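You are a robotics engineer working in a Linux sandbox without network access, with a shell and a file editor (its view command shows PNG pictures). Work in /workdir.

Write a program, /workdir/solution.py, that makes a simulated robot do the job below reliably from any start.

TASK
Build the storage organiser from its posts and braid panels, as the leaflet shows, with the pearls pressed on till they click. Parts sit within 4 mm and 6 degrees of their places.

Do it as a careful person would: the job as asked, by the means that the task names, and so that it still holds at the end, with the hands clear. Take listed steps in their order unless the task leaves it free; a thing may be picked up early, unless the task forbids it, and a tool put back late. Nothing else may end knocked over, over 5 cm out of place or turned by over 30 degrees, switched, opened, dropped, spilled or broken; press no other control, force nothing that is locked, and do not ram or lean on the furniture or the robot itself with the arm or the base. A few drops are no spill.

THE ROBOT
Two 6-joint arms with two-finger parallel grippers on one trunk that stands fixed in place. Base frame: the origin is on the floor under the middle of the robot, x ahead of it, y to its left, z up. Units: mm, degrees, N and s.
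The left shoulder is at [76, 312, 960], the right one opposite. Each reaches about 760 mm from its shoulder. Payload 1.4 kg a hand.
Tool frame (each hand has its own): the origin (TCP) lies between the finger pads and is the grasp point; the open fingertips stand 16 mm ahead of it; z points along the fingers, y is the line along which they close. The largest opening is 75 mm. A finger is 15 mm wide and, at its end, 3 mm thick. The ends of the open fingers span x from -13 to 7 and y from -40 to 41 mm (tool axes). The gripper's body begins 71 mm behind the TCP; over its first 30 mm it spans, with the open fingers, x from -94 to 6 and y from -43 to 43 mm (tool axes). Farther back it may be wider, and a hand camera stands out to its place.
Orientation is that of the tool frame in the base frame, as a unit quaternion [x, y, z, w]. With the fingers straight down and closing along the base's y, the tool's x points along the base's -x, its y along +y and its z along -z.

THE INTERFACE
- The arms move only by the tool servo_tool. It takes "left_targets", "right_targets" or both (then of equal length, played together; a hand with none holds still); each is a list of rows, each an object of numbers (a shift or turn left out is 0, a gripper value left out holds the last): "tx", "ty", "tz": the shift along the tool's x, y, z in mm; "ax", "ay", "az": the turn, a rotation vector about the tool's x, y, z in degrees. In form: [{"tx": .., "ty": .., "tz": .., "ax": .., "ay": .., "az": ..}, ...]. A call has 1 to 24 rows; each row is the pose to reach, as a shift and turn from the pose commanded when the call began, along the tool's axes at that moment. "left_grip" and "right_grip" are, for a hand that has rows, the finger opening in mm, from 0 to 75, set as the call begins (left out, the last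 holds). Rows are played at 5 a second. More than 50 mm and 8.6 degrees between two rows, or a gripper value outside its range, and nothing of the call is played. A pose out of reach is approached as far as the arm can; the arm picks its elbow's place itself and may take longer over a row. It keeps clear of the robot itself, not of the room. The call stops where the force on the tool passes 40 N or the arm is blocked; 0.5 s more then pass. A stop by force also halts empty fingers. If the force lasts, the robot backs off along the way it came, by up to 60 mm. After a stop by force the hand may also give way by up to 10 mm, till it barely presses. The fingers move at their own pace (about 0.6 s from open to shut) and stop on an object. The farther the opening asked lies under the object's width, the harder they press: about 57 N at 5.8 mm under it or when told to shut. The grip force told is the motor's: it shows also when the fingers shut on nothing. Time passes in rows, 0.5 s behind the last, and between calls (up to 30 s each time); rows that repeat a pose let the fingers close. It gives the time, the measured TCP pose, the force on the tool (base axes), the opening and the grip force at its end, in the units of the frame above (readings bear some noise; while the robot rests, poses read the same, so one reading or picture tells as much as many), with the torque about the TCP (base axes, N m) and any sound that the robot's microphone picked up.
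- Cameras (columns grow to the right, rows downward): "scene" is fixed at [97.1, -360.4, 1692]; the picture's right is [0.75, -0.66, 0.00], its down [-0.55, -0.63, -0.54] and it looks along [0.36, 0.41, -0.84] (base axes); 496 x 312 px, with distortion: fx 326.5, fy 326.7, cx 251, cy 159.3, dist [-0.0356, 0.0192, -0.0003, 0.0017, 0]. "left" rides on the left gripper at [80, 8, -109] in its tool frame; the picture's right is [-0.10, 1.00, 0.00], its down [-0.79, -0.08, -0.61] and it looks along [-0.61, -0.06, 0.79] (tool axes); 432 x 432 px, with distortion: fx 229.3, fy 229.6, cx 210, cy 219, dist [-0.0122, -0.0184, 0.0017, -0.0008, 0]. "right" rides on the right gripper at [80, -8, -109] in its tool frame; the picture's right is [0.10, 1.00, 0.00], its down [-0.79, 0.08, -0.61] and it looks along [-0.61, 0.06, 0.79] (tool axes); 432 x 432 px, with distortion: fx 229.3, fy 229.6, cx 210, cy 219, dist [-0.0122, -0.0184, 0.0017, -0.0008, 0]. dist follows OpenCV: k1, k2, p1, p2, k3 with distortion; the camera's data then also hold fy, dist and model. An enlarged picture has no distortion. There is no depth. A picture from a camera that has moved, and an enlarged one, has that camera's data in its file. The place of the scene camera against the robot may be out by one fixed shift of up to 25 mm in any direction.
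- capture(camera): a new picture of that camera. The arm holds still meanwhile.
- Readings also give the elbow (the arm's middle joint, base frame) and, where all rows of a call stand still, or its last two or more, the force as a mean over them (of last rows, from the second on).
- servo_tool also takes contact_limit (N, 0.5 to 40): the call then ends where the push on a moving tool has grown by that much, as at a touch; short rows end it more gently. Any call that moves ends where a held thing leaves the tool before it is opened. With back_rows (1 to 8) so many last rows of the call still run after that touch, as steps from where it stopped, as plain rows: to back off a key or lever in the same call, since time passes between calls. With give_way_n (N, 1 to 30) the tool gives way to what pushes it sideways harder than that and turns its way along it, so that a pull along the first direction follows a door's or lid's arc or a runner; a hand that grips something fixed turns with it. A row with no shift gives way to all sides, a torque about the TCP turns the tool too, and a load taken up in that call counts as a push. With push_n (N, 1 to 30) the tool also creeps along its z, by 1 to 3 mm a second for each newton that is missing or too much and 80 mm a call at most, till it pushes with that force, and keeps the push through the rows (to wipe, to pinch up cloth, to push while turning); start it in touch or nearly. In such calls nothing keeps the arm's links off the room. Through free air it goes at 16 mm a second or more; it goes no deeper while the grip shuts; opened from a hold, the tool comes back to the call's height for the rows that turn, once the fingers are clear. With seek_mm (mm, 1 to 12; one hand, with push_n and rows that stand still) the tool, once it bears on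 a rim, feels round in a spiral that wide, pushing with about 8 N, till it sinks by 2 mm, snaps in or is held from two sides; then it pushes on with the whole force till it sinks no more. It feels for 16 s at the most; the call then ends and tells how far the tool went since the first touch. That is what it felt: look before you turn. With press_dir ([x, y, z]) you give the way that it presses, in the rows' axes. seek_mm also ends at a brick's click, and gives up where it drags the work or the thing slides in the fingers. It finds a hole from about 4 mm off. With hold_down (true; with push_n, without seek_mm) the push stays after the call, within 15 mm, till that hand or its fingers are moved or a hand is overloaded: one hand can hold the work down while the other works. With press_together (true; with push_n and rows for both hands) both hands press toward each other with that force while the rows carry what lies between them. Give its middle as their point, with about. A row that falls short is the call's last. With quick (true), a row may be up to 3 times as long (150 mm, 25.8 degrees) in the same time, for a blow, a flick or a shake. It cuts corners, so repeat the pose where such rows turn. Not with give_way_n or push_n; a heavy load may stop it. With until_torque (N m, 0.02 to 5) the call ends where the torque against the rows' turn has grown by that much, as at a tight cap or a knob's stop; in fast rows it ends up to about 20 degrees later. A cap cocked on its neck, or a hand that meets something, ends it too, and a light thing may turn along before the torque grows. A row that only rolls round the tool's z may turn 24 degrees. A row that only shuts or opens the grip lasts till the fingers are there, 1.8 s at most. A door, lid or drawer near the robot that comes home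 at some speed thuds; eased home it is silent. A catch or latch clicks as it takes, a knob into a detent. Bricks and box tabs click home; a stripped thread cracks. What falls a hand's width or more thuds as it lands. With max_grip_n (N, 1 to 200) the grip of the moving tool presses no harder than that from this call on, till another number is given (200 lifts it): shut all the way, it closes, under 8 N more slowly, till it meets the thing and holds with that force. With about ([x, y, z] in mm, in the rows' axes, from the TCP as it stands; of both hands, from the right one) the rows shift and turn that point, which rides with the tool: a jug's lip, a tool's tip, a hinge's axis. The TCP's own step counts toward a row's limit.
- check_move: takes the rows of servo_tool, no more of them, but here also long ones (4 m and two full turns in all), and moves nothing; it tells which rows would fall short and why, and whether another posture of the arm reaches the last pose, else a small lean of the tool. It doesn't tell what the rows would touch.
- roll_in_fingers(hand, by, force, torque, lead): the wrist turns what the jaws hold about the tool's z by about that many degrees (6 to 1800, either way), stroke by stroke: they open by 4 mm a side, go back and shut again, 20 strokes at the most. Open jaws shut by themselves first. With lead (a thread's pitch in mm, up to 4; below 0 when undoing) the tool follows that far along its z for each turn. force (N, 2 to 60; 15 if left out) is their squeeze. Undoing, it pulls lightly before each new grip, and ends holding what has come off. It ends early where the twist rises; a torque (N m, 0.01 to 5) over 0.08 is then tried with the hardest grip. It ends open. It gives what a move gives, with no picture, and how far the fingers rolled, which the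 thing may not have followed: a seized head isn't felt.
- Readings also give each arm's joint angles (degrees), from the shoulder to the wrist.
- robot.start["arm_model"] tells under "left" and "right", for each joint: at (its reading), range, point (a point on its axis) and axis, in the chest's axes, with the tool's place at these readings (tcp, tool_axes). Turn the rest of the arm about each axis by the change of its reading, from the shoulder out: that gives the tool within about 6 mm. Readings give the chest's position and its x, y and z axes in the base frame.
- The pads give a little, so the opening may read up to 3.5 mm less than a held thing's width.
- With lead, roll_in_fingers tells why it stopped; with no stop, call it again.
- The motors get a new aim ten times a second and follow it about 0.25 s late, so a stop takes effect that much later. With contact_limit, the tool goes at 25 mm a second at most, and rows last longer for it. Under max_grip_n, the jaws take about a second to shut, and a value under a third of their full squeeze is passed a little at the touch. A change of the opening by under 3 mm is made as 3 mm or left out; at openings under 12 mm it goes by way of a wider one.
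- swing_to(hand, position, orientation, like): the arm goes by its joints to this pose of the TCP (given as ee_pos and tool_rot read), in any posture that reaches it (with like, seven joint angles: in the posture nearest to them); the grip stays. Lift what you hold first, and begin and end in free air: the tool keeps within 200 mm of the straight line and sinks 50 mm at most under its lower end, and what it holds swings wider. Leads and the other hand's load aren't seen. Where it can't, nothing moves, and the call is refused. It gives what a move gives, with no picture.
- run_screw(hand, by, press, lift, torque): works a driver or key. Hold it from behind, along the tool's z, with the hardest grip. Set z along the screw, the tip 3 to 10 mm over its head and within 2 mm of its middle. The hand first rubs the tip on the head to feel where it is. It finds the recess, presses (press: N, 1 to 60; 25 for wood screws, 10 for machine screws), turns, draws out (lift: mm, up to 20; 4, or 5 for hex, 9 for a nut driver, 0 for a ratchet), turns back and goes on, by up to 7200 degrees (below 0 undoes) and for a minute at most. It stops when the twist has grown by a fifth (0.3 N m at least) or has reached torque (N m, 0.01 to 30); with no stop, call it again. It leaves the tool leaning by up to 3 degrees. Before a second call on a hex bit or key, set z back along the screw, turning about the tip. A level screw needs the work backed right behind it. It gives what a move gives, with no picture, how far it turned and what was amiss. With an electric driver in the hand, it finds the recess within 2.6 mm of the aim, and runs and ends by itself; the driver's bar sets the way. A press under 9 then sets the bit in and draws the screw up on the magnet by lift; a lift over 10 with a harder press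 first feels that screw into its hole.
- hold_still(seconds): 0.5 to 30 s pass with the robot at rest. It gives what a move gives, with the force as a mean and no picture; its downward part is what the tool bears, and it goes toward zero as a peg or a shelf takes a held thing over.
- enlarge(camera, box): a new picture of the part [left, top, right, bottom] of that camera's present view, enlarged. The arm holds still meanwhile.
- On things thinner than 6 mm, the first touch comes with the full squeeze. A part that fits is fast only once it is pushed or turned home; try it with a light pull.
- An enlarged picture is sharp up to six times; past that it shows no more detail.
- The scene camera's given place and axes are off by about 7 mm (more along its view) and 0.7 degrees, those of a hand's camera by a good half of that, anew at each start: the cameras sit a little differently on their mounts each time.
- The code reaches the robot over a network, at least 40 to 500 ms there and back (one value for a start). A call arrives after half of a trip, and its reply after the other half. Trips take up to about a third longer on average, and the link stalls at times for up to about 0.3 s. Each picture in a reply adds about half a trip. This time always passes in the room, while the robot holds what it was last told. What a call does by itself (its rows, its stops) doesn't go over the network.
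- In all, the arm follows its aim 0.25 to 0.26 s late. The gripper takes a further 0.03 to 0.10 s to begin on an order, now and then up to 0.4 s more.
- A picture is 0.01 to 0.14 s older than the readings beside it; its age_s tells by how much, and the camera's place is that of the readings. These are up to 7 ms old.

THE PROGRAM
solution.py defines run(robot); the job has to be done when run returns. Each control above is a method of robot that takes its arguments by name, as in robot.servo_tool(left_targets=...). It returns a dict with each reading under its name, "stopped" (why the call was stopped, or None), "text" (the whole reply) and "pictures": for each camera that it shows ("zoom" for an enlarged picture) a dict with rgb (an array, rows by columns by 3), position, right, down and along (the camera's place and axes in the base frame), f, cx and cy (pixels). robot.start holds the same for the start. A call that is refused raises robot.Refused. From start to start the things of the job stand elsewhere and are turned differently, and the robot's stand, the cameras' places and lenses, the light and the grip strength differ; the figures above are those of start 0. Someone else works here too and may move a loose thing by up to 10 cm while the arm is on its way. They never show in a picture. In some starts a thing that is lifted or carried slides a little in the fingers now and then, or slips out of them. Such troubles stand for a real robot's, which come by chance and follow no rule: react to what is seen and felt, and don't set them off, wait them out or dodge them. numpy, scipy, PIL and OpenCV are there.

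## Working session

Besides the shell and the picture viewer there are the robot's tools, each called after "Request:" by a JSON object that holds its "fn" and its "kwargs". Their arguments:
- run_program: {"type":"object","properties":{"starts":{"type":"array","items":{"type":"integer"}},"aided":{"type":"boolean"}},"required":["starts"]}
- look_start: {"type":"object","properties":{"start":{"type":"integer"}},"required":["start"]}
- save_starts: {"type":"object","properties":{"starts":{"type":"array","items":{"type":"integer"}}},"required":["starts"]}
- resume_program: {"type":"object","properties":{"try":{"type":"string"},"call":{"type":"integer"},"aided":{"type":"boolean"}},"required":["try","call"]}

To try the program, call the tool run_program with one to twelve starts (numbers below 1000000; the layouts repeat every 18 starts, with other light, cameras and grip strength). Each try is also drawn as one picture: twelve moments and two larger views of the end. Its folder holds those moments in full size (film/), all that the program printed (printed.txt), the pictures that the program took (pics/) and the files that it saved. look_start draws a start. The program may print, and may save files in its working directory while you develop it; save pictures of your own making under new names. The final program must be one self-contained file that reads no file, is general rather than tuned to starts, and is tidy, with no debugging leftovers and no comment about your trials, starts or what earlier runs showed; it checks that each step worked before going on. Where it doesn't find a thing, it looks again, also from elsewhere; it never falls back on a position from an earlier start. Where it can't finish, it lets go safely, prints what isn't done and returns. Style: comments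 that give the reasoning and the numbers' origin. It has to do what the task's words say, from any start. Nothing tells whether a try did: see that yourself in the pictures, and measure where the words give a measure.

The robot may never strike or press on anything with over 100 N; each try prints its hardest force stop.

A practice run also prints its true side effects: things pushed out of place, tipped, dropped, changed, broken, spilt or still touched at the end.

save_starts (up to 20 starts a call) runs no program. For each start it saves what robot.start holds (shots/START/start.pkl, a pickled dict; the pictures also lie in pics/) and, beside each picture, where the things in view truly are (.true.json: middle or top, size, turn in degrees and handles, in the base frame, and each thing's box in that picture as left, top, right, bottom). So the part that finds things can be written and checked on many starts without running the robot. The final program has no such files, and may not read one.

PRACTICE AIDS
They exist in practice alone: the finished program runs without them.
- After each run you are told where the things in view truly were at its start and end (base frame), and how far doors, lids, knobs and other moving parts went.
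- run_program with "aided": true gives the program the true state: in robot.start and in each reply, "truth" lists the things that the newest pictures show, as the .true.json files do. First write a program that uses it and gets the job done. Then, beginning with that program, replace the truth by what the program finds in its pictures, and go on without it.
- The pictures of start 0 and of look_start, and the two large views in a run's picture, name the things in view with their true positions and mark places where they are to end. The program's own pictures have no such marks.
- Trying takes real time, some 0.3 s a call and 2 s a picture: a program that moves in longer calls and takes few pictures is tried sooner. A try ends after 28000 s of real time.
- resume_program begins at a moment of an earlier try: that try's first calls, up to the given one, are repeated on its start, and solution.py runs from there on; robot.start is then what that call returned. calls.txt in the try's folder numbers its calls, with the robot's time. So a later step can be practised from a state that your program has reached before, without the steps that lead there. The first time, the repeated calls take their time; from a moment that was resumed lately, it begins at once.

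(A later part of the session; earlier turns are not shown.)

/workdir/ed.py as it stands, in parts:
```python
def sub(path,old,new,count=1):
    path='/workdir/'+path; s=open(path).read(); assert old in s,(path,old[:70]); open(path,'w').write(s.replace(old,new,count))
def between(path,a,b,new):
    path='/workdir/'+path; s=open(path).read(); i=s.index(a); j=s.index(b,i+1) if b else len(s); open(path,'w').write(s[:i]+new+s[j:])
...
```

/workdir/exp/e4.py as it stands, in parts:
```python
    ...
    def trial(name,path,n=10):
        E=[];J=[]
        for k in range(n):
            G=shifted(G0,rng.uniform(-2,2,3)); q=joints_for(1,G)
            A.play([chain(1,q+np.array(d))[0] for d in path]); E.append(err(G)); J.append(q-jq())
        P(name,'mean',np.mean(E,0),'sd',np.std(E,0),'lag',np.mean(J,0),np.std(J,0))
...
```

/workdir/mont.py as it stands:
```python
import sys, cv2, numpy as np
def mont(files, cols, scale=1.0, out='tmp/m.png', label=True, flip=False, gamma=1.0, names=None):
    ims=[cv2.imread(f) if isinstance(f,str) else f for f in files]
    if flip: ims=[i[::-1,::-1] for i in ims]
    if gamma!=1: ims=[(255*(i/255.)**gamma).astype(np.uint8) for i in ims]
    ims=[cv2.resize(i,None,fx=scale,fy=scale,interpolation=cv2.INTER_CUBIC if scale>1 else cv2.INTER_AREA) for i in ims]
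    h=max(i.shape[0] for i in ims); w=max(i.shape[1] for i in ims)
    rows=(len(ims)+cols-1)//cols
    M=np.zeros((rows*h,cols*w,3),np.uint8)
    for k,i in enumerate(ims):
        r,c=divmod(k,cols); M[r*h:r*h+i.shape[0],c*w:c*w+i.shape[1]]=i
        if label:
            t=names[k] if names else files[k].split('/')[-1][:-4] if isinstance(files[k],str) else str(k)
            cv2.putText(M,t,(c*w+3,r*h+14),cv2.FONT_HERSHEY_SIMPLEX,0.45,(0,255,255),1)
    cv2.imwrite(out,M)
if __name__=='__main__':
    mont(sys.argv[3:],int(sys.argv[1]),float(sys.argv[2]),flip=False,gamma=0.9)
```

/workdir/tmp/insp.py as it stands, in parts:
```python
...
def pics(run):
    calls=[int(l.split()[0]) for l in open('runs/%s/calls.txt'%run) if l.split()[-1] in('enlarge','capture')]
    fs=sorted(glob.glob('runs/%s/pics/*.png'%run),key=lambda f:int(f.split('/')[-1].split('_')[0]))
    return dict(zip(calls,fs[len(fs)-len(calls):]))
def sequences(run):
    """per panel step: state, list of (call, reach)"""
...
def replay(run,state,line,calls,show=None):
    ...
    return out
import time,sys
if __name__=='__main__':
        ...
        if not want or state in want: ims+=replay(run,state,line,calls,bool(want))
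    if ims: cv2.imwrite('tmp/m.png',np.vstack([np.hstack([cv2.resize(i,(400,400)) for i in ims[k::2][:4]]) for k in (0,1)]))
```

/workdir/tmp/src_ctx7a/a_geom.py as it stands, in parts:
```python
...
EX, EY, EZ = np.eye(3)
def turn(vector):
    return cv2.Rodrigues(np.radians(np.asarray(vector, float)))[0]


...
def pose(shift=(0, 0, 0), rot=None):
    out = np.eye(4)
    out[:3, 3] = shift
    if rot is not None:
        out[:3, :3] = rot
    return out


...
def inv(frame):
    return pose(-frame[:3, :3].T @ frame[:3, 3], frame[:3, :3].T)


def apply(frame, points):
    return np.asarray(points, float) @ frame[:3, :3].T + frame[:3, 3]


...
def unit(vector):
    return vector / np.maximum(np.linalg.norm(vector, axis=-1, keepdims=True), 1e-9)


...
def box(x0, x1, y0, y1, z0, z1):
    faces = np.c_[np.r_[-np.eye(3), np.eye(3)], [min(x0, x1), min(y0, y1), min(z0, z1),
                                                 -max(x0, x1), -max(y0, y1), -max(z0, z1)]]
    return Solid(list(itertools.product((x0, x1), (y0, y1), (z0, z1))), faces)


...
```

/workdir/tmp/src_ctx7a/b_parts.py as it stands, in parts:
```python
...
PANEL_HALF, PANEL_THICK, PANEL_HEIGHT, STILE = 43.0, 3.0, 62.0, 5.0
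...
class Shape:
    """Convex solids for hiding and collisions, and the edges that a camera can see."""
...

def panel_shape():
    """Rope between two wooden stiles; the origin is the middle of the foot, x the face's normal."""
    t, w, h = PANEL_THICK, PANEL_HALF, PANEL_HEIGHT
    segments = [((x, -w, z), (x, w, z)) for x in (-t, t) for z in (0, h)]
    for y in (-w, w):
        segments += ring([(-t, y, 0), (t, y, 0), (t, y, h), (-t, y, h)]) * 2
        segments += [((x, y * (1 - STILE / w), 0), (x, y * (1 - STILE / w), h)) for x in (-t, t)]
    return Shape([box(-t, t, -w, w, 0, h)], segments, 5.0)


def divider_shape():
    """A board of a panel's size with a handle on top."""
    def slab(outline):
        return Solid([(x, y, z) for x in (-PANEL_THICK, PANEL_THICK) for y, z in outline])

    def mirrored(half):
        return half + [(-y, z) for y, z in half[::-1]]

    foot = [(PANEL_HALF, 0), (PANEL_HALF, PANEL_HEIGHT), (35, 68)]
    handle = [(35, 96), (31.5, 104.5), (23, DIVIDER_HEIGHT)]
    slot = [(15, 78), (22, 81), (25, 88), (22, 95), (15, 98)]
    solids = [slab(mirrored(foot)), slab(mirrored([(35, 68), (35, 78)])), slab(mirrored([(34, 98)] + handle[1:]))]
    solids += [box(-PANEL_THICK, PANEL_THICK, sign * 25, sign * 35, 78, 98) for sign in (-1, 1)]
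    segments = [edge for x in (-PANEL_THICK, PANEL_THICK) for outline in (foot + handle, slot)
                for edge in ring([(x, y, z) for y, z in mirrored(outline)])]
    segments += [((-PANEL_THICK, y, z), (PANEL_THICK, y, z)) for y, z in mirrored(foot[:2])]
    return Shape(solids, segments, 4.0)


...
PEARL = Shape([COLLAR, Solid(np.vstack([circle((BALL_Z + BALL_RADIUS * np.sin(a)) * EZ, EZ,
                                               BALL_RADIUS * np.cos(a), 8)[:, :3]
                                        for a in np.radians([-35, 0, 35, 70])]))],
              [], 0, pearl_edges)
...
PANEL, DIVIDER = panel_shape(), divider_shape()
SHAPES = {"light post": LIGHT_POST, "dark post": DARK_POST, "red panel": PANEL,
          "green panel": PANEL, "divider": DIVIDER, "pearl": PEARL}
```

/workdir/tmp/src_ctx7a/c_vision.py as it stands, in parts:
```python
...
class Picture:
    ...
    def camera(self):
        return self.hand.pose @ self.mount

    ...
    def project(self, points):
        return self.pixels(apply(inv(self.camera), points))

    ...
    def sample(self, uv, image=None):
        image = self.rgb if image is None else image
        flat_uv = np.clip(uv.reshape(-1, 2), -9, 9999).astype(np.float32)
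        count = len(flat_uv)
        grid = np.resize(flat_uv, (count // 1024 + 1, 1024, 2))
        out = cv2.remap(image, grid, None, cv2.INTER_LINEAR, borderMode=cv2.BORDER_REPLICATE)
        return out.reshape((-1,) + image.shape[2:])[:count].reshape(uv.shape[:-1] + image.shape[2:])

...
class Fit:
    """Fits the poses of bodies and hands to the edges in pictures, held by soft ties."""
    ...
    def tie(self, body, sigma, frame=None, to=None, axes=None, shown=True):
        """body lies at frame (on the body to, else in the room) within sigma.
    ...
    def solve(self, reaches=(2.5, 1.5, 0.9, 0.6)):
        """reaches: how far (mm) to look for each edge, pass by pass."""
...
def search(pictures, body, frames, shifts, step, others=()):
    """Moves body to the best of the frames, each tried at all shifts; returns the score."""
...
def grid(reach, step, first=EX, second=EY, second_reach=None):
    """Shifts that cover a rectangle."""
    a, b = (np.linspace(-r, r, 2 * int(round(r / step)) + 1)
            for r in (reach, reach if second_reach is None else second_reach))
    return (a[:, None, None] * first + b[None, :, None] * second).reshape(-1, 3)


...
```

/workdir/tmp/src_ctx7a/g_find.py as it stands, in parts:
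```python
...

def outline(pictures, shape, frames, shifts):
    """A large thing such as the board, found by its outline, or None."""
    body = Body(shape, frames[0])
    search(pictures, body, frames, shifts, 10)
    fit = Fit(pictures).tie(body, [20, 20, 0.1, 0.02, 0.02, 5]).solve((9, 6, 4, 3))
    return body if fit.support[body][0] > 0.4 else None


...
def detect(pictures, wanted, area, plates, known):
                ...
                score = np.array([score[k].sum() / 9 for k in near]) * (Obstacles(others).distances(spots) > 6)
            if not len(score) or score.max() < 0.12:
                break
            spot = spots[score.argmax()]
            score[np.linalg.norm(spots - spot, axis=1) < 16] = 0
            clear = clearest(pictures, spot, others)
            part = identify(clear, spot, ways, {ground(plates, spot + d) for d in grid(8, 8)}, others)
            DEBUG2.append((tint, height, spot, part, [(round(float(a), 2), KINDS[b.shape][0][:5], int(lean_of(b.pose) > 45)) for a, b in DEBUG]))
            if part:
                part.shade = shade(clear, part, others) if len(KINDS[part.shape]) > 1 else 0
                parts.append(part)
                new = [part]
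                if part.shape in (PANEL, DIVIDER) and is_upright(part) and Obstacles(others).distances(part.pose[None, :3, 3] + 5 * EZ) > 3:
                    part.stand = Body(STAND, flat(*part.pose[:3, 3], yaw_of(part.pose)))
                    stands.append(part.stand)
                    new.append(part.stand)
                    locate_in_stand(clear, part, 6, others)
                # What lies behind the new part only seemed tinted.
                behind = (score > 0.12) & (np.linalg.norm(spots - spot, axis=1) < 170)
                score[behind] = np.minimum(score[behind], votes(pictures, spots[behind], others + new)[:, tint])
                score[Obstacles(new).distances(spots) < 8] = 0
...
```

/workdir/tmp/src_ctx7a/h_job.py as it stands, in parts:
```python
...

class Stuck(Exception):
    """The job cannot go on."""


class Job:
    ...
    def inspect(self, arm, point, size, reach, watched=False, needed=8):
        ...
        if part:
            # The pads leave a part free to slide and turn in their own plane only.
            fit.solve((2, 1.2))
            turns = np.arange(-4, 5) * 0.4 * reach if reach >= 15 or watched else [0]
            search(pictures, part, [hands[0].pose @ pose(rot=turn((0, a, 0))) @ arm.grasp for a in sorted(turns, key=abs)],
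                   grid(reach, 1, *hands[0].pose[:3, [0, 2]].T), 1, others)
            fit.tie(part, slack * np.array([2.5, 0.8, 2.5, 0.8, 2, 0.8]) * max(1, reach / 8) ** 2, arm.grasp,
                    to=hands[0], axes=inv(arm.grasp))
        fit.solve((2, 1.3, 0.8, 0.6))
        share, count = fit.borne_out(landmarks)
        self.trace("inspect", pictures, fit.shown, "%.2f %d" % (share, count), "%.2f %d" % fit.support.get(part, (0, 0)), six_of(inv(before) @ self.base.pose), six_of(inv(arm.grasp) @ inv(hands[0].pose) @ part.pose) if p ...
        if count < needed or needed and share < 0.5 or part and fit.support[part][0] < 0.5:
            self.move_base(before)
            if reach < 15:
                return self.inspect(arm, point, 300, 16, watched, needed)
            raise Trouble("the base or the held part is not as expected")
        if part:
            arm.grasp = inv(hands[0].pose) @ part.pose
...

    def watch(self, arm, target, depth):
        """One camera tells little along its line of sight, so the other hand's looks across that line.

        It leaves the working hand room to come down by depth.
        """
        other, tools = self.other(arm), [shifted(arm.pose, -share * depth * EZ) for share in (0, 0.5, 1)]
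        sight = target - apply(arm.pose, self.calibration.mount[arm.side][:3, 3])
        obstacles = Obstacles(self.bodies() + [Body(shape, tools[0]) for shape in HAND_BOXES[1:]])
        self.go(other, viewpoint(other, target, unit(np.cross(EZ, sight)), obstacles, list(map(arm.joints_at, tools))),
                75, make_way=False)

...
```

```bash
cd /workdir && cat > tmp/p.py <<'E'
from ed import *
between(B,'def panel_shape():','def divider_shape():','''def panel_shape():
    """Rope between two wooden stiles; the origin is the middle of the foot, x the face's normal.

    The rows of rope look alike, so it is the stiles' ends that tell the height, and they count most.
    """
    t, w, h = PANEL_THICK, PANEL_HALF, PANEL_HEIGHT
    segments = [((x, y - 2, z), (x, y + 2, z)) for x in (-t, t) for y in (-20, 20) for z in (0, h)]
    for outer, inner in ((w, w - STILE), (-w, STILE - w)):
        segments += [((x, y, 0), (x, y, h)) for x in (-t, t) for y in (outer, inner)]
        for z in (0, h):
            corners = np.array([(-t, inner, z), (-t, outer, z), (t, outer, z), (t, inner, z)])
            for a, b in zip(corners, corners[1:]):
                segments += [(a + share * (b - a), b - share * (b - a)) for share in (0, 0.1, 0.25)]
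    return Shape([box(-t, t, -w, w, 0, h)], segments, 4.0)


''')
between(J,'''        if part:
            # The pads leave a part free to slide and turn in their own plane only.''','''        fit.solve((2, 1.3, 0.8, 0.6))
''','''        if part:
            fit.solve((2, 1.2))
            self.find_held(arm, pictures, reach, others)
            tie_held(fit, arm, hands[0], slack * max(1, reach / 8) ** 2)
''')
sub(J,'''    def watch(self, arm, target, depth):''','''    def find_held(self, arm, pictures, reach, others):
        """Seeks the held part in the fingers, where it can only slide and turn in the pads' plane."""
        part, hand, trials = arm.held, pictures[0].hand, []
        flat_part, step = part.shape in (PANEL, DIVIDER), 1.5 if reach > 5 else 1
        most = int((0.8 * reach if reach > 5 else 3) * (flat_part or reach >= 15 or len(pictures) > 1))
        shifts = grid(reach, step, *hand.pose[:3, [0, 2]].T)
        for angle in range(-most, most + 1):
            frame = hand.pose @ pose(rot=turn((0, 2 * angle, 0))) @ arm.grasp
            trials.append((search(pictures, part, [frame], shifts, step, others) - 0.001 * abs(angle), part.pose))
        # The likeliest few are fitted, and have to do clearly better than the grasp as it was.
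        trials = [(0, frame) for _, frame in sorted(trials, key=lambda trial: -trial[0])[:3]]
        results = []
        for bonus, part.pose in [(0.03, hand.pose @ arm.grasp)] + trials:
            fit = tie_held(Fit(pictures, others), arm, hand, 3).solve((1.5, 0.8))
            results.append((fit.support[part][0] + bonus, part.pose))
        part.pose = max(results, key=lambda result: result[0])[1]

    def watch(self, arm, target, depth):''')
sub(J,'''class Stuck(Exception):''','''def tie_held(fit, arm, hand, slack):
    """The pads leave a part free to slide and turn in their own plane only."""
    sigma = slack * np.array([2.5, 0.8, 2.5, 0.8, 2, 0.8])
    return fit.tie(arm.held, sigma, arm.grasp, to=hand, axes=inv(arm.grasp))


class Stuck(Exception):''')
E
python3 tmp/p.py; cat ed.py; for s in 7 15; do (timeout 280 python3 tmp/insp.py 028_start$s > tmp/new$s.txt 2>&1 &) ; done; sleep 75; cat tmp/new7.txt; cat tmp/new15.txt | cut -c1-150
```

```text
def sub(path,old,new,count=1):
    path='/workdir/'+path; s=open(path).read(); assert old in s,(path,old[:70]); open(path,'w').write(s.replace(old,new,count))
def between(path,a,b,new):
    path='/workdir/'+path; s=open(path).read(); i=s.index(a); j=s.index(b,i+1) if b else len(s); open(path,'w').write(s[:i]+new+s[j:])
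A,B,C,D,E,F,G,J=['src/'+n+'.py' for n in 'a_geom b_parts c_vision d_kin e_arm f_plan g_find h_job'.split()]
   start7 372 red 0.88 804 0.94 206 [-0.1 -0.7  3.4 -1.   0.2 -0.2] [23.9 22.5] 1.3s
   start7 376 red 0.89 779 0.89 217 [ 0.1 -0.1  0.2 -0.3 -0.1 -0. ] [6.2 4.9] 0.8s
   start7 382 red 0.89 717 0.89 174 [ 0.1 -0.  -0.5  0.3  0.1  0.1] [-8.8 -8.2] 0.8s
   start7 403 red 0.93 1048 0.92 203 [-0.2  0.   2.7 -0.3  0.4 -0.3] [21.2 20.9] 1.0s
   start7 406 red 0.91 992 0.86 213 [ 0.  -0.1  0.1 -0.1 -0.   0. ] [6.6 5.9] 0.8s
   start7 411 red 0.90 894 0.85 165 [ 0.  -0.4 -0.6  0.1 -0.1 -0.2] [-8.6 -8.6] 1.0s
   start7 433 red 0.91 1078 0.90 198 [-0.2 -1.5  2.6 -0.7  0.4 -0.1] [24.4 23.5] 1.1s
   start7 436 red 0.91 973 0.90 195 [-0.  -0.   0.1 -0.1  0.1  0. ] [6.6 5.8] 1.0s
   start7 441 red 0.90 930 0.83 150 [-0.   0.1  0.3 -0.  -0.  -0.2] [-6.2 -6.2] 0.9s
   start7 462 red 0.86 945 0.78 177 [-1.6  1.7  3.1 -3.6  0.8 -0.3] [23.  17.8] 1.1s
   start7 465 red 0.83 855 0.71 167 [-0.4  0.6  0.3  0.1  0.3 -0.1] [6.6 5.9] 1.0s
   start7 471 red 0.85 847 0.78 145 [-0.1  0.2  0.3  1.   0.2  0.2] [-8.4 -7.1] 1.1s
   start7 475 red 0.86 899 0.77 181 [0.2 0.  0.8 0.3 0.1 0.3] [4.8 1.9] 0.9s
   start7 480 red 0.84 853 0.77 130 [-0.   0.  -0.4 -0.  -0.2 -0.3] [-13.8 -12.9] 1.0s
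   start15 320 red 0.91 1139 0.91 202 [ 0.3 -2.  -0.7 -4.1 -0.6 -0.2] [26.  19.8] 1.3s
   start15 323 red 0.90 1081 0.76 183 [-0.8  0.9  0.3  0.4  0.4 -0. ] [6.5 6.1] 0.8s
   start15 330 red 0.90 911 0.69 129 [ 0.2 -0.7 -0.3 -0.3 -0.1  0.3] [-10.6 -10.4] 1.0s
   start15 352 red 0.89 1198 0.87 189 [-0.5  0.2  4.6 -0.1  1.1 -0.4] [26.2 26.3] 1.2s
   start15 356 red 0.87 1048 0.84 176 [-0.   0.3 -0.   0.2  0.   0.1] [6.8 6.2] 1.1s
   start15 361 red 0.89 1030 0.83 138 [-0.  -0.   1.5 -0.9 -0.3 -0.3] [-5.7 -6.2] 1.0s
   start15 382 red 0.91 994 0.75 164 [-0.1 -3.7  1.7 -0.8 -0.6 -0.1] [21.1 19.9] 1.0s
   start15 386 red 0.91 892 0.85 190 [ 0.7  1.6  0.3  0.9 -0.7  0.1] [5.4 5.8] 0.9s
   start15 392 red 0.90 908 0.77 175 [ 0.2 -1.9 -1.2 -3.1 -0.3  0.1] [7.8 3.9] 0.8s
   start15 398 red 0.89 858 0.76 129 [ 0.4  0.8 -2.8  1.2 -0.4  0.2] [-14. -12.] 0.9s
   start15 474 red 0.90 883 0.68 151 [-0.4 -5.9 -2.7 -8.  -0.6  0.6] [24.9 12.7] 1.0s
   start15 479 red 0.88 841 0.78 168 [-0.3  0.2  0.  -0.1  0.7 -0.6] [7.1 5.3] 0.8s
   start15 485 red 0.89 724 0.76 126 [ 0.1 -0.1 -0.5  0.5  0.1 -0.1] [ -9. -10.] 0.8s
   start15 503 gre 0.91 895 0.81 179 [-1.2  1.1  4.1  0.6  0.6  0.4] [23.2 23.6] 1.3s
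   start15 507 gre 0.93 821 0.84 206 [ 0.1  0.1  0.3  0.2 -0.2  0. ] [5.8 7.1] 0.8s
   start15 512 gre 0.92 708 0.86 164 [ 0.  -0.5  0.  -0.2 -0.   0.1] [-8.8 -9.1] 0.8s
   start15 534 gre 0.88 934 0.84 179 [ 0.2  2.   3.  -0.3  0.8  0.5] [24.2 24. ] 1.3s
   start15 537 gre 0.86 829 0.81 190 [-0.3  0.   0.  -0.   0.1 -0.3] [7.1 4.9] 0.9s
   start15 541 gre 0.88 732 0.87 158 [-0.   0.7  0.1  0.1 -0.1 -0. ] [-6.3 -6.7] 0.9s
   start15 583 div 0.80 900 0.58 115 [ 1.1  9.2 -1.9  0.9 -0.1  0.5] [16. 18.] 1.1s
   start15 590 div 0.74 673 0.63 136 [ 0.8  8.7 -2.4  5.4 -0.9 -0.4] [14.2  1.8] 1.1s
   start15 600 div 0.80 779 0.64 142 [ 0.2  0.2 -3.6  0.2 -0.2 -0. ] [13.5 -0.7] 0.9s
   start15 606 div 0.83 812 0.66 146 [ 0.1 -0.2 -0.4 -0.1 -0.1 -0. ] [16.5  1. ] 0.9s
   start15 613 div 0.80 735 0.62 147 [ 0.1 -1.2 -0.3  0.1  0.  -0.1] [14.4 -1.9] 0.9s
   start15 620 div 0.83 801 0.62 138 [-0.   0.8 -0.4  0.  -0.   0. ] [15.5 -1.1] 0.9s
   start15 626 div 0.81 790 0.65 149 [-0.1  0.  -0.7 -0.1 -0.  -0. ] [14.9 -2.3] 0.9s
```

```bash
cd /workdir && timeout 280 python3 tmp/insp.py 028_start15 545 >/dev/null
```

```text
(no output)
```

View /workdir/tmp/m.png

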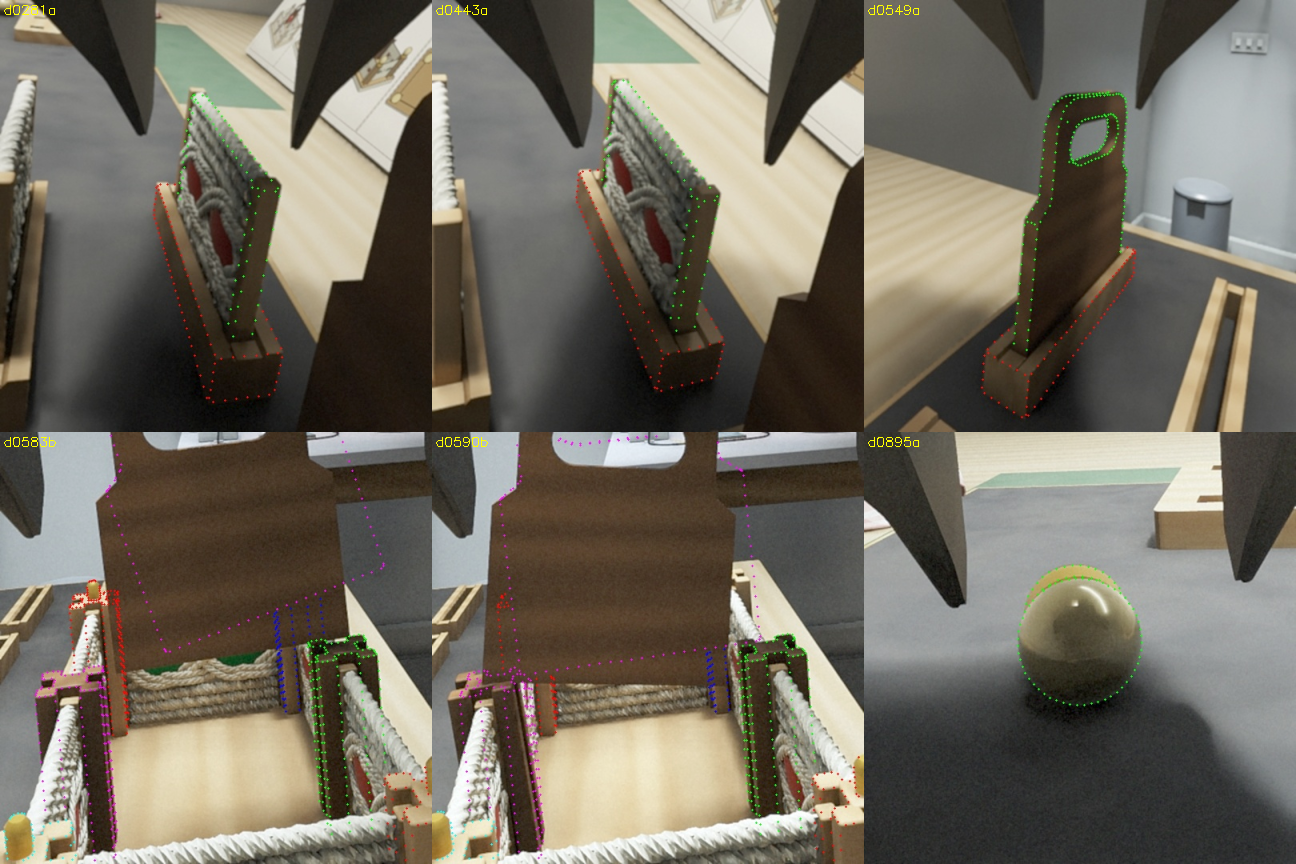

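```bash
cd /workdir && timeout 280 python3 tmp/insp.py 028_start15 569 | head -2
```

```text
   start15 583 div 0.80 900 0.58 115 [ 1.1  9.2 -1.9  0.9 -0.1  0.5] [16. 18.] 1.4s
   start15 590 div 0.74 673 0.63 136 [ 0.8  8.7 -2.4  5.4 -0.9 -0.4] [14.2  1.8] 1.0s
```

View /workdir/tmp/m.png

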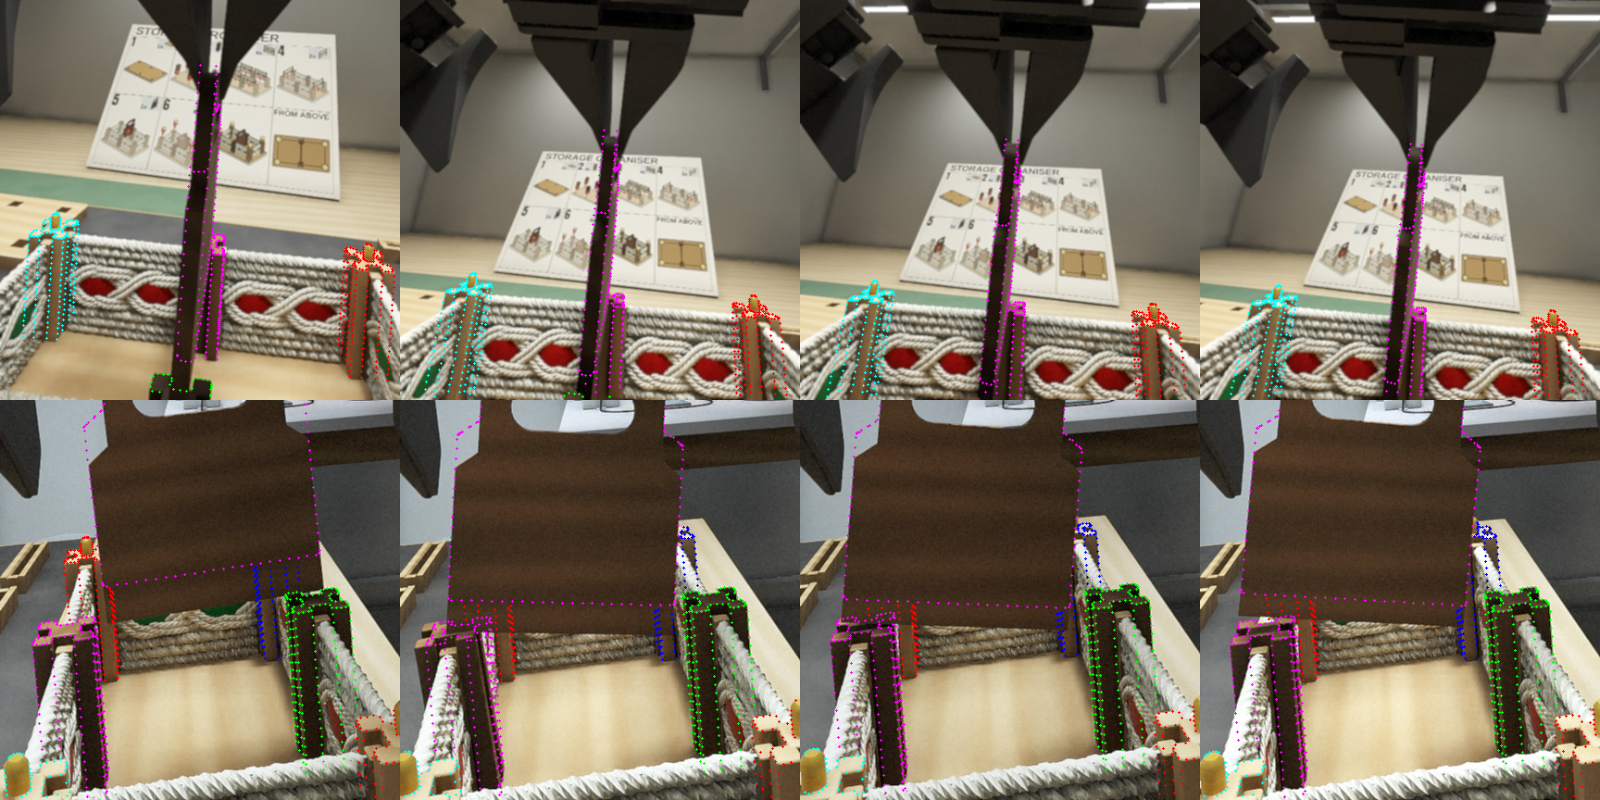

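```bash
cd /workdir && cat > tmp/p.py <<'E'
from ed import *
between(J,'    def find_held(self','    def watch(self','')
between(J,'''        if part:
            fit.solve((2, 1.2))''','''        fit.solve((2, 1.3, 0.8, 0.6))
''','''        if part:
            fit.solve((2, 1.2))
            far = find_held(arm, pictures, reach, others)
            tie_held(fit, arm, hands[0], 4 if far else slack)
''')
between(J,'def tie_held(','class Stuck','')
sub(G,'''def outline(pictures''','''def tie_held(fit, arm, hand, slack):
    """The pads leave a part free to slide and turn in their own plane only."""
    sigma = np.array([2.5 * slack, 0.8, 2.5 * slack, 0.8, 2 * slack, 0.8]) * [1, min(slack, 1), 1, min(slack, 1), 1, min(slack, 1)]
    return fit.tie(arm.held, sigma, arm.grasp, to=hand, axes=inv(arm.grasp))


def find_held(arm, pictures, reach, others):
    """Seeks the held part in the fingers, first within reach (mm); returns whether it had slid farther."""
    part, hand = arm.held, pictures[0].hand

    def fitted(frame):
        part.pose = frame
        return tie_held(Fit(pictures, others), arm, hand, 6).solve((1.5, 0.8)).support[part][0], part.pose

    best, far = fitted(hand.pose @ arm.grasp), False
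    # One camera alone tells little of a turn, and a pearl shows none.
    near_turns = (0 if len(pictures) < 2 else 3 if reach < 5 else 6, 0 if part.shape is PEARL else 9)
    for wide, (span, step, most) in enumerate([(reach, 1, near_turns[0]), (24, 2, near_turns[1])]):
        if wide and best[0] > 0.8:
            break
        trials, shifts = [], grid(span, step, *hand.pose[:3, [0, 2]].T)
        for angle in range(-2 * most, 2 * most + 1, 2):
            frame = hand.pose @ pose(rot=turn((0, angle, 0))) @ arm.grasp
            trials.append((search(pictures, part, [frame], shifts, step, others) - abs(angle) / 2000, part.pose))
        trials.sort(key=lambda trial: -trial[0])
        found = max((fitted(frame) for _, frame in trials[:3]), key=lambda result: result[0])
        # The farther off a pose is, the more clearly it has to be better.
        if found[0] > best[0] + (0.02, 0.08)[wide]:
            best, far = found, wide or span > 5
    part.pose = best[1]
    return far


def outline(pictures''')
E
python3 tmp/p.py; for s in 7 15; do (timeout 280 python3 tmp/insp.py 028_start$s > tmp/new$s.txt 2>&1 &) ; done; sleep 55; cat tmp/new7.txt|tail -8; cat tmp/new15.txt | cut -c1-150
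```

```text
   start7 433 red 0.91 1078 0.90 199 [-0.2 -1.5  2.6 -0.7  0.4 -0.1] [24.5 23.5] 1.2s
   start7 436 red 0.91 975 0.90 195 [-0.  -0.1  0.  -0.1  0.2  0. ] [6.6 5.8] 1.1s
   start7 441 red 0.90 929 0.83 149 [-0.1  0.1  0.3 -0.   0.  -0.2] [-6.2 -6.2] 1.0s
   start7 462 red 0.86 946 0.77 177 [-1.6  1.8  3.2 -3.6  0.8 -0.3] [23.  17.8] 2.0s
   start7 465 red 0.83 856 0.72 169 [-0.4  0.7  0.5  0.3  0.3 -0.1] [6.6 6.2] 1.5s
   start7 471 red 0.85 846 0.78 143 [-0.1  0.1  0.   0.8  0.1  0.1] [-8.4 -7.3] 1.6s
   start7 475 red 0.87 905 0.76 179 [ 0.2 -0.1  0.9  0.4  0.2  0.3] [4.8 1.9] 1.5s
   start7 480 red 0.85 855 0.76 129 [-0.   0.1 -0.4  0.  -0.2 -0.3] [-13.8 -12.8] 1.5s
   start15 320 red 0.91 1143 0.89 197 [ 0.3 -2.  -0.8 -4.1 -0.2 -0.2] [26.  19.8] 1.4s
   start15 323 red 0.90 1078 0.85 207 [-0.7  0.8  0.3  0.3  0.8 -0.2] [6.6 6.2] 1.0s
   start15 330 red 0.90 919 0.81 151 [ 0.  -0.5 -0.5 -0.1  0.1  0. ] [-10.8 -10.4] 1.4s
   start15 352 red 0.89 1197 0.86 187 [-0.4  0.3  4.7 -0.2  1.  -0.3] [26.2 26.3] 1.8s
   start15 356 red 0.87 1049 0.84 176 [-0.1  0.3 -0.1  0.3  0.1  0.1] [6.8 6.1] 1.5s
   start15 361 red 0.90 1036 0.83 138 [-0.  -0.1  1.5 -0.9 -0.3 -0.3] [-5.7 -6.2] 1.5s
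   start15 382 red 0.91 988 0.77 167 [ 0.  -3.6  0.8 -1.7 -0.3 -0. ] [21.1 18.7] 1.7s
   start15 386 red 0.91 909 0.86 192 [ 0.6  1.3  1.   1.7 -0.9  0. ] [5.4 5.8] 0.9s
   start15 392 red 0.89 904 0.79 178 [ 0.2 -1.8 -1.  -3.1 -0.4  0.2] [7.9 4. ] 1.4s
   start15 398 red 0.89 849 0.72 125 [-0.   0.3 -2.9  0.9 -0.1  0. ] [-14.1 -12.5] 1.4s
   start15 474 red 0.90 865 0.70 156 [-0.7 -5.1 -3.3 -7.8  0.1  0.5] [24.8 12.9] 1.5s
   start15 479 red 0.88 808 0.76 165 [ 0.   0.1  0.   0.1  0.3 -0.6] [6.8 5.5] 1.5s
   start15 485 red 0.89 728 0.76 125 [ 0.1 -0.7 -0.   0.1  0.  -0. ] [ -8.9 -10. ] 1.4s
   start15 503 gre 0.91 897 0.81 178 [-1.1  1.1  4.1  0.6  0.6  0.3] [23.2 23.6] 1.9s
   start15 507 gre 0.93 823 0.83 204 [ 0.1  0.1  0.2  0.2 -0.2  0.1] [5.8 7.1] 0.8s
   start15 512 gre 0.92 708 0.86 164 [ 0.  -0.5  0.  -0.2 -0.   0.1] [-8.8 -9.1] 0.9s
   start15 534 gre 0.88 938 0.84 179 [ 0.2  2.   3.  -0.3  0.8  0.5] [24.2 24. ] 1.8s
   start15 537 gre 0.87 831 0.81 190 [-0.3  0.   0.   0.   0.1 -0.3] [7.1 4.9] 1.5s
   start15 541 gre 0.88 732 0.87 158 [-0.   0.7  0.1  0.1 -0.1 -0. ] [-6.3 -6.7] 0.9s
   start15 583 div 0.79 905 0.66 136 [ 0.9 25.8 -2.9 10.5 -0.3  0.5] [ 8.2 24.6] 1.6s
   start15 590 div 0.78 655 0.77 214 [  0.8  -9.3 -12.7  -4.   -0.4  -0.5] [  1.8 -10.2] 1.5s
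   start15 600 div 0.82 756 0.74 204 [ 0.3  0.1 -0.1 -0.1 -0.2  0. ] [ 4.8 -9.5] 1.6s
   start15 606 div 0.85 806 0.77 211 [ 0.   0.1  0.  -0.1 -0.1 -0. ] [ 8.1 -7.5] 1.7s
   start15 613 div 0.84 776 0.75 208 [ 0.1 -0.4 -0.1  0.1  0.   0. ] [  6.1 -10.4] 1.6s
   start15 620 div 0.83 776 0.75 205 [ 0.1  0.2  0.  -0.1 -0.1 -0. ] [ 7.8 -9. ] 1.7s
   start15 626 div 0.82 759 0.74 205 [-0.   0.6 -1.   0.1 -0.1  0. ] [  6.4 -10.9] 1.6s
```

```bash
cd /workdir && cat > tmp/p.py <<'E'
from ed import *
between(G,'def tie_held(','def outline(pictures','''def tie_held(fit, arm, hand, slack):
    """The pads leave a part free to slide and turn in their own plane only."""
    across = 0.8 * min(slack, 1)
    sigma = [2.5 * slack, across, 2.5 * slack, across, 2 * slack, across]
    return fit.tie(arm.held, sigma, arm.grasp, to=hand, axes=inv(arm.grasp))


def find_held(arm, pictures, reach, others):
    """Seeks the held part in the fingers, first within reach (mm); returns whether it had moved much."""
    part, hand, watched = arm.held, pictures[0].hand, len(pictures) > 1
    # Its own hand sees a flat part edge on, which tells nothing of a slide.
    telling = pictures[-1:] if part.shape in FLAT else pictures

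    def fitted(frame):
        part.pose = frame
        return tie_held(Fit(pictures, others), arm, hand, 6).solve((2, 1.2, 0.8)).support[part][0], part.pose

    best, far = fitted(hand.pose @ arm.grasp), False
    # Each stage has its reach, step and largest turn. The farther off a pose is, the more clearly it has to win.
    for span, step, most, lead in ((reach, 1, 2 * int(min(reach, 6)) * watched, 0.02), (24, 2, 18, 0.08)):
        trials, shifts = [], grid(span, step, *hand.pose[:3, [0, 2]].T)
        for angle in [0] if part.shape is PEARL else range(-most, most + 1, 2):
            frame = hand.pose @ pose(rot=turn((0, angle, 0))) @ arm.grasp
            trials.append((search(telling, part, [frame], shifts, step, others) - abs(angle) / 2000, part.pose))
        trials.sort(key=lambda trial: -trial[0])
        found = max((fitted(frame) for _, frame in trials[:3]), key=lambda result: result[0])
        if found[0] > best[0] + lead:
            best, far = found, span > 5
        if best[0] > 0.8:
            break
    part.pose = best[1]
    return far


''')
sub(B,'SHAPES = {','FLAT = (PANEL, DIVIDER)\nSHAPES = {')
import re
for f in (F,G,J):
    s=open(f).read().replace('in (PANEL, DIVIDER)','in FLAT'); open(f,'w').write(s)
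E
python3 tmp/p.py; for s in 7 15; do (timeout 280 python3 tmp/insp.py 028_start$s > tmp/new$s.txt 2>&1 &) ; done; sleep 55; cat tmp/new7.txt|tail -5; cat tmp/new15.txt | cut -c1-150 | grep -E " (38|39|47|48|5[89]|60). "
```

```text
   start7 462 red 0.86 946 0.77 177 [-1.6  1.8  3.1 -3.6  0.8 -0.3] [23.  17.8] 1.4s
   start7 465 red 0.84 903 0.72 167 [-0.5  0.9  1.4  1.5  0.6  0.1] [6.7 8.1] 1.4s
   start7 471 red 0.85 846 0.77 142 [ 0.1 -0.1 -0.4  0.1 -0.1 -0.1] [-8.3 -6.5] 1.3s
   start7 475 red 0.86 903 0.76 178 [ 0.1 -0.2  0.5  0.   0.   0.2] [4.7 2. ] 1.3s
   start7 480 red 0.85 854 0.76 129 [-0.   0.2 -0.4  0.1 -0.1 -0.2] [-13.8 -12.6] 1.3s
   start15 382 red 0.91 987 0.76 166 [ 0.  -3.6  0.8 -1.7 -0.3 -0. ] [21.1 18.6] 1.4s
   start15 386 red 0.91 881 0.84 196 [ 0.7  1.3  0.1  0.6 -0.6  0.2] [5.3 4. ] 0.9s
   start15 392 red 0.89 905 0.77 175 [ 0.2 -1.8 -1.3 -1.4 -0.7  0.1] [6.1 3.2] 1.2s
   start15 398 red 0.88 821 0.77 132 [-0.3  0.  -3.1 -1.   0.5  0. ] [-14.4 -14.8] 1.2s
   start15 474 red 0.90 880 0.70 154 [-0.6 -5.8 -2.8 -8.  -0.2  0.5] [24.9 12.7] 1.2s
   start15 479 red 0.88 846 0.78 167 [-0.1  0.1  0.1 -0.1  0.4 -0.5] [7.1 5.3] 1.4s
   start15 485 red 0.89 724 0.76 125 [ 0.1 -0.1 -0.5  0.5  0.1 -0.1] [ -9. -10.] 1.1s
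   start15 583 div 0.81 857 0.85 220 [  2.1   9.5 -16.2   1.1  -0.9  -0.2] [1.4 3.8] 1.5s
   start15 590 div 0.77 644 0.78 217 [-0.3  9.6 -1.   5.3  0.3  0.1] [  2.  -10.3] 1.3s
   start15 600 div 0.83 762 0.73 202 [ 0.3  0.4 -0.6  0.2 -0.2  0. ] [  4.  -10.2] 1.4s
   start15 606 div 0.85 788 0.75 208 [ 0.1  0.  -0.5 -0.1 -0.1 -0. ] [ 6.8 -8.8] 1.3s
```

```bash
cd /workdir && sed -i 's/(400,400)/(500,500)/' tmp/insp.py && timeout 280 python3 tmp/insp.py 028_start15 365 >/dev/null
```

```text
(no output)
```

View /workdir/tmp/m.png

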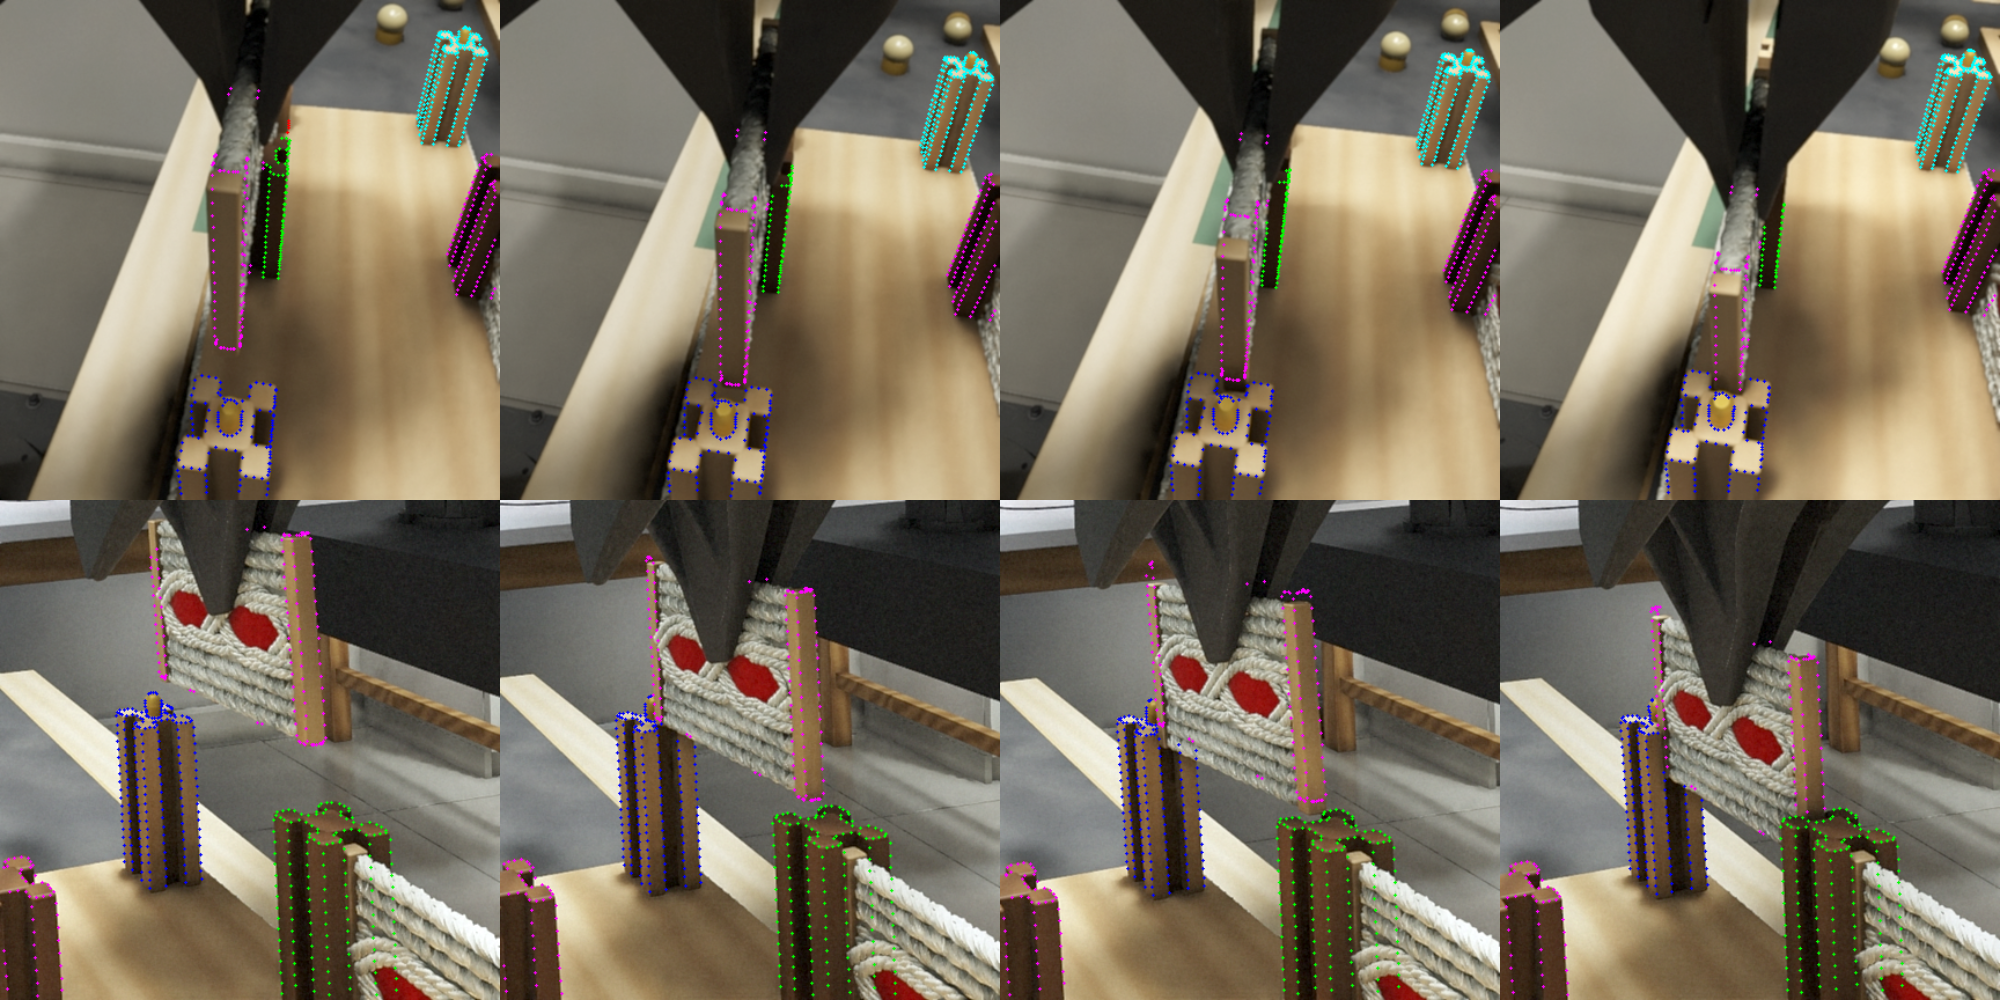

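```bash
cd /workdir && cat > tmp/leaf.py <<'E'
from lib import *
import glob,sys
sys.argv=['x']; exec(open('tmp/insp.py').read().split("import time,sys")[0]); import time
tiles=[]; acc=[]
for run in ('028_start7','028_start15','028_start4'):
  F=pics(run)
  for state,line,calls in sequences(run)[:6:2]:
    keep=[]
    def draw(p,bodies,*a,**k): keep.append((p,[b for b in bodies if b.shape in FLAT])); return None
    replay(run,state,line,calls[:1])
    p,bs=keep[-1]; b=bs[0]
    if b.shape is not PANEL: continue
    sx=np.sign(apply(inv(b.pose),p.camera[:3,3])[0])
    ys,zs=np.meshgrid(np.arange(-48,48,.25),np.arange(67,-5,-.25))
    pts=np.stack([np.full_like(ys,1.5*sx),ys,zs],-1)
    im=p.sample(p.project(apply(b.pose,pts.reshape(-1,3))).reshape(ys.shape+(2,)))
    im=cv2.cvtColor((255*(im/255)**.7).astype(np.uint8),cv2.COLOR_RGB2BGR)
    for y in range(-40,41,10): cv2.line(im,(int((y+48)*4),136),(int((y+48)*4),152),(255,0,0),1)
    for z in (0,21,26,31,36,41,62): cv2.line(im,(0,int((67-z)*4)),(384,int((67-z)*4)),(255,255,0),1) if z in(0,62) else cv2.line(im,(180,int((67-z)*4)),(204,int((67-z)*4)),(255,0,0),1)
    e=unit(apply(inv(b.pose),p.camera[:3,3])-31*EZ); cv2.putText(im,str(e.round(1)),(5,12),0,.45,(0,255,255))
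    tiles.append(im)
while len(tiles)%3: tiles.append(0*tiles[0])
cv2.imwrite('tmp/m.png',np.vstack([np.hstack(tiles[k:k+3]) for k in range(0,len(tiles),3)]))
E
timeout 280 python3 tmp/leaf.py > /dev/null
```

```text
(no output)
```

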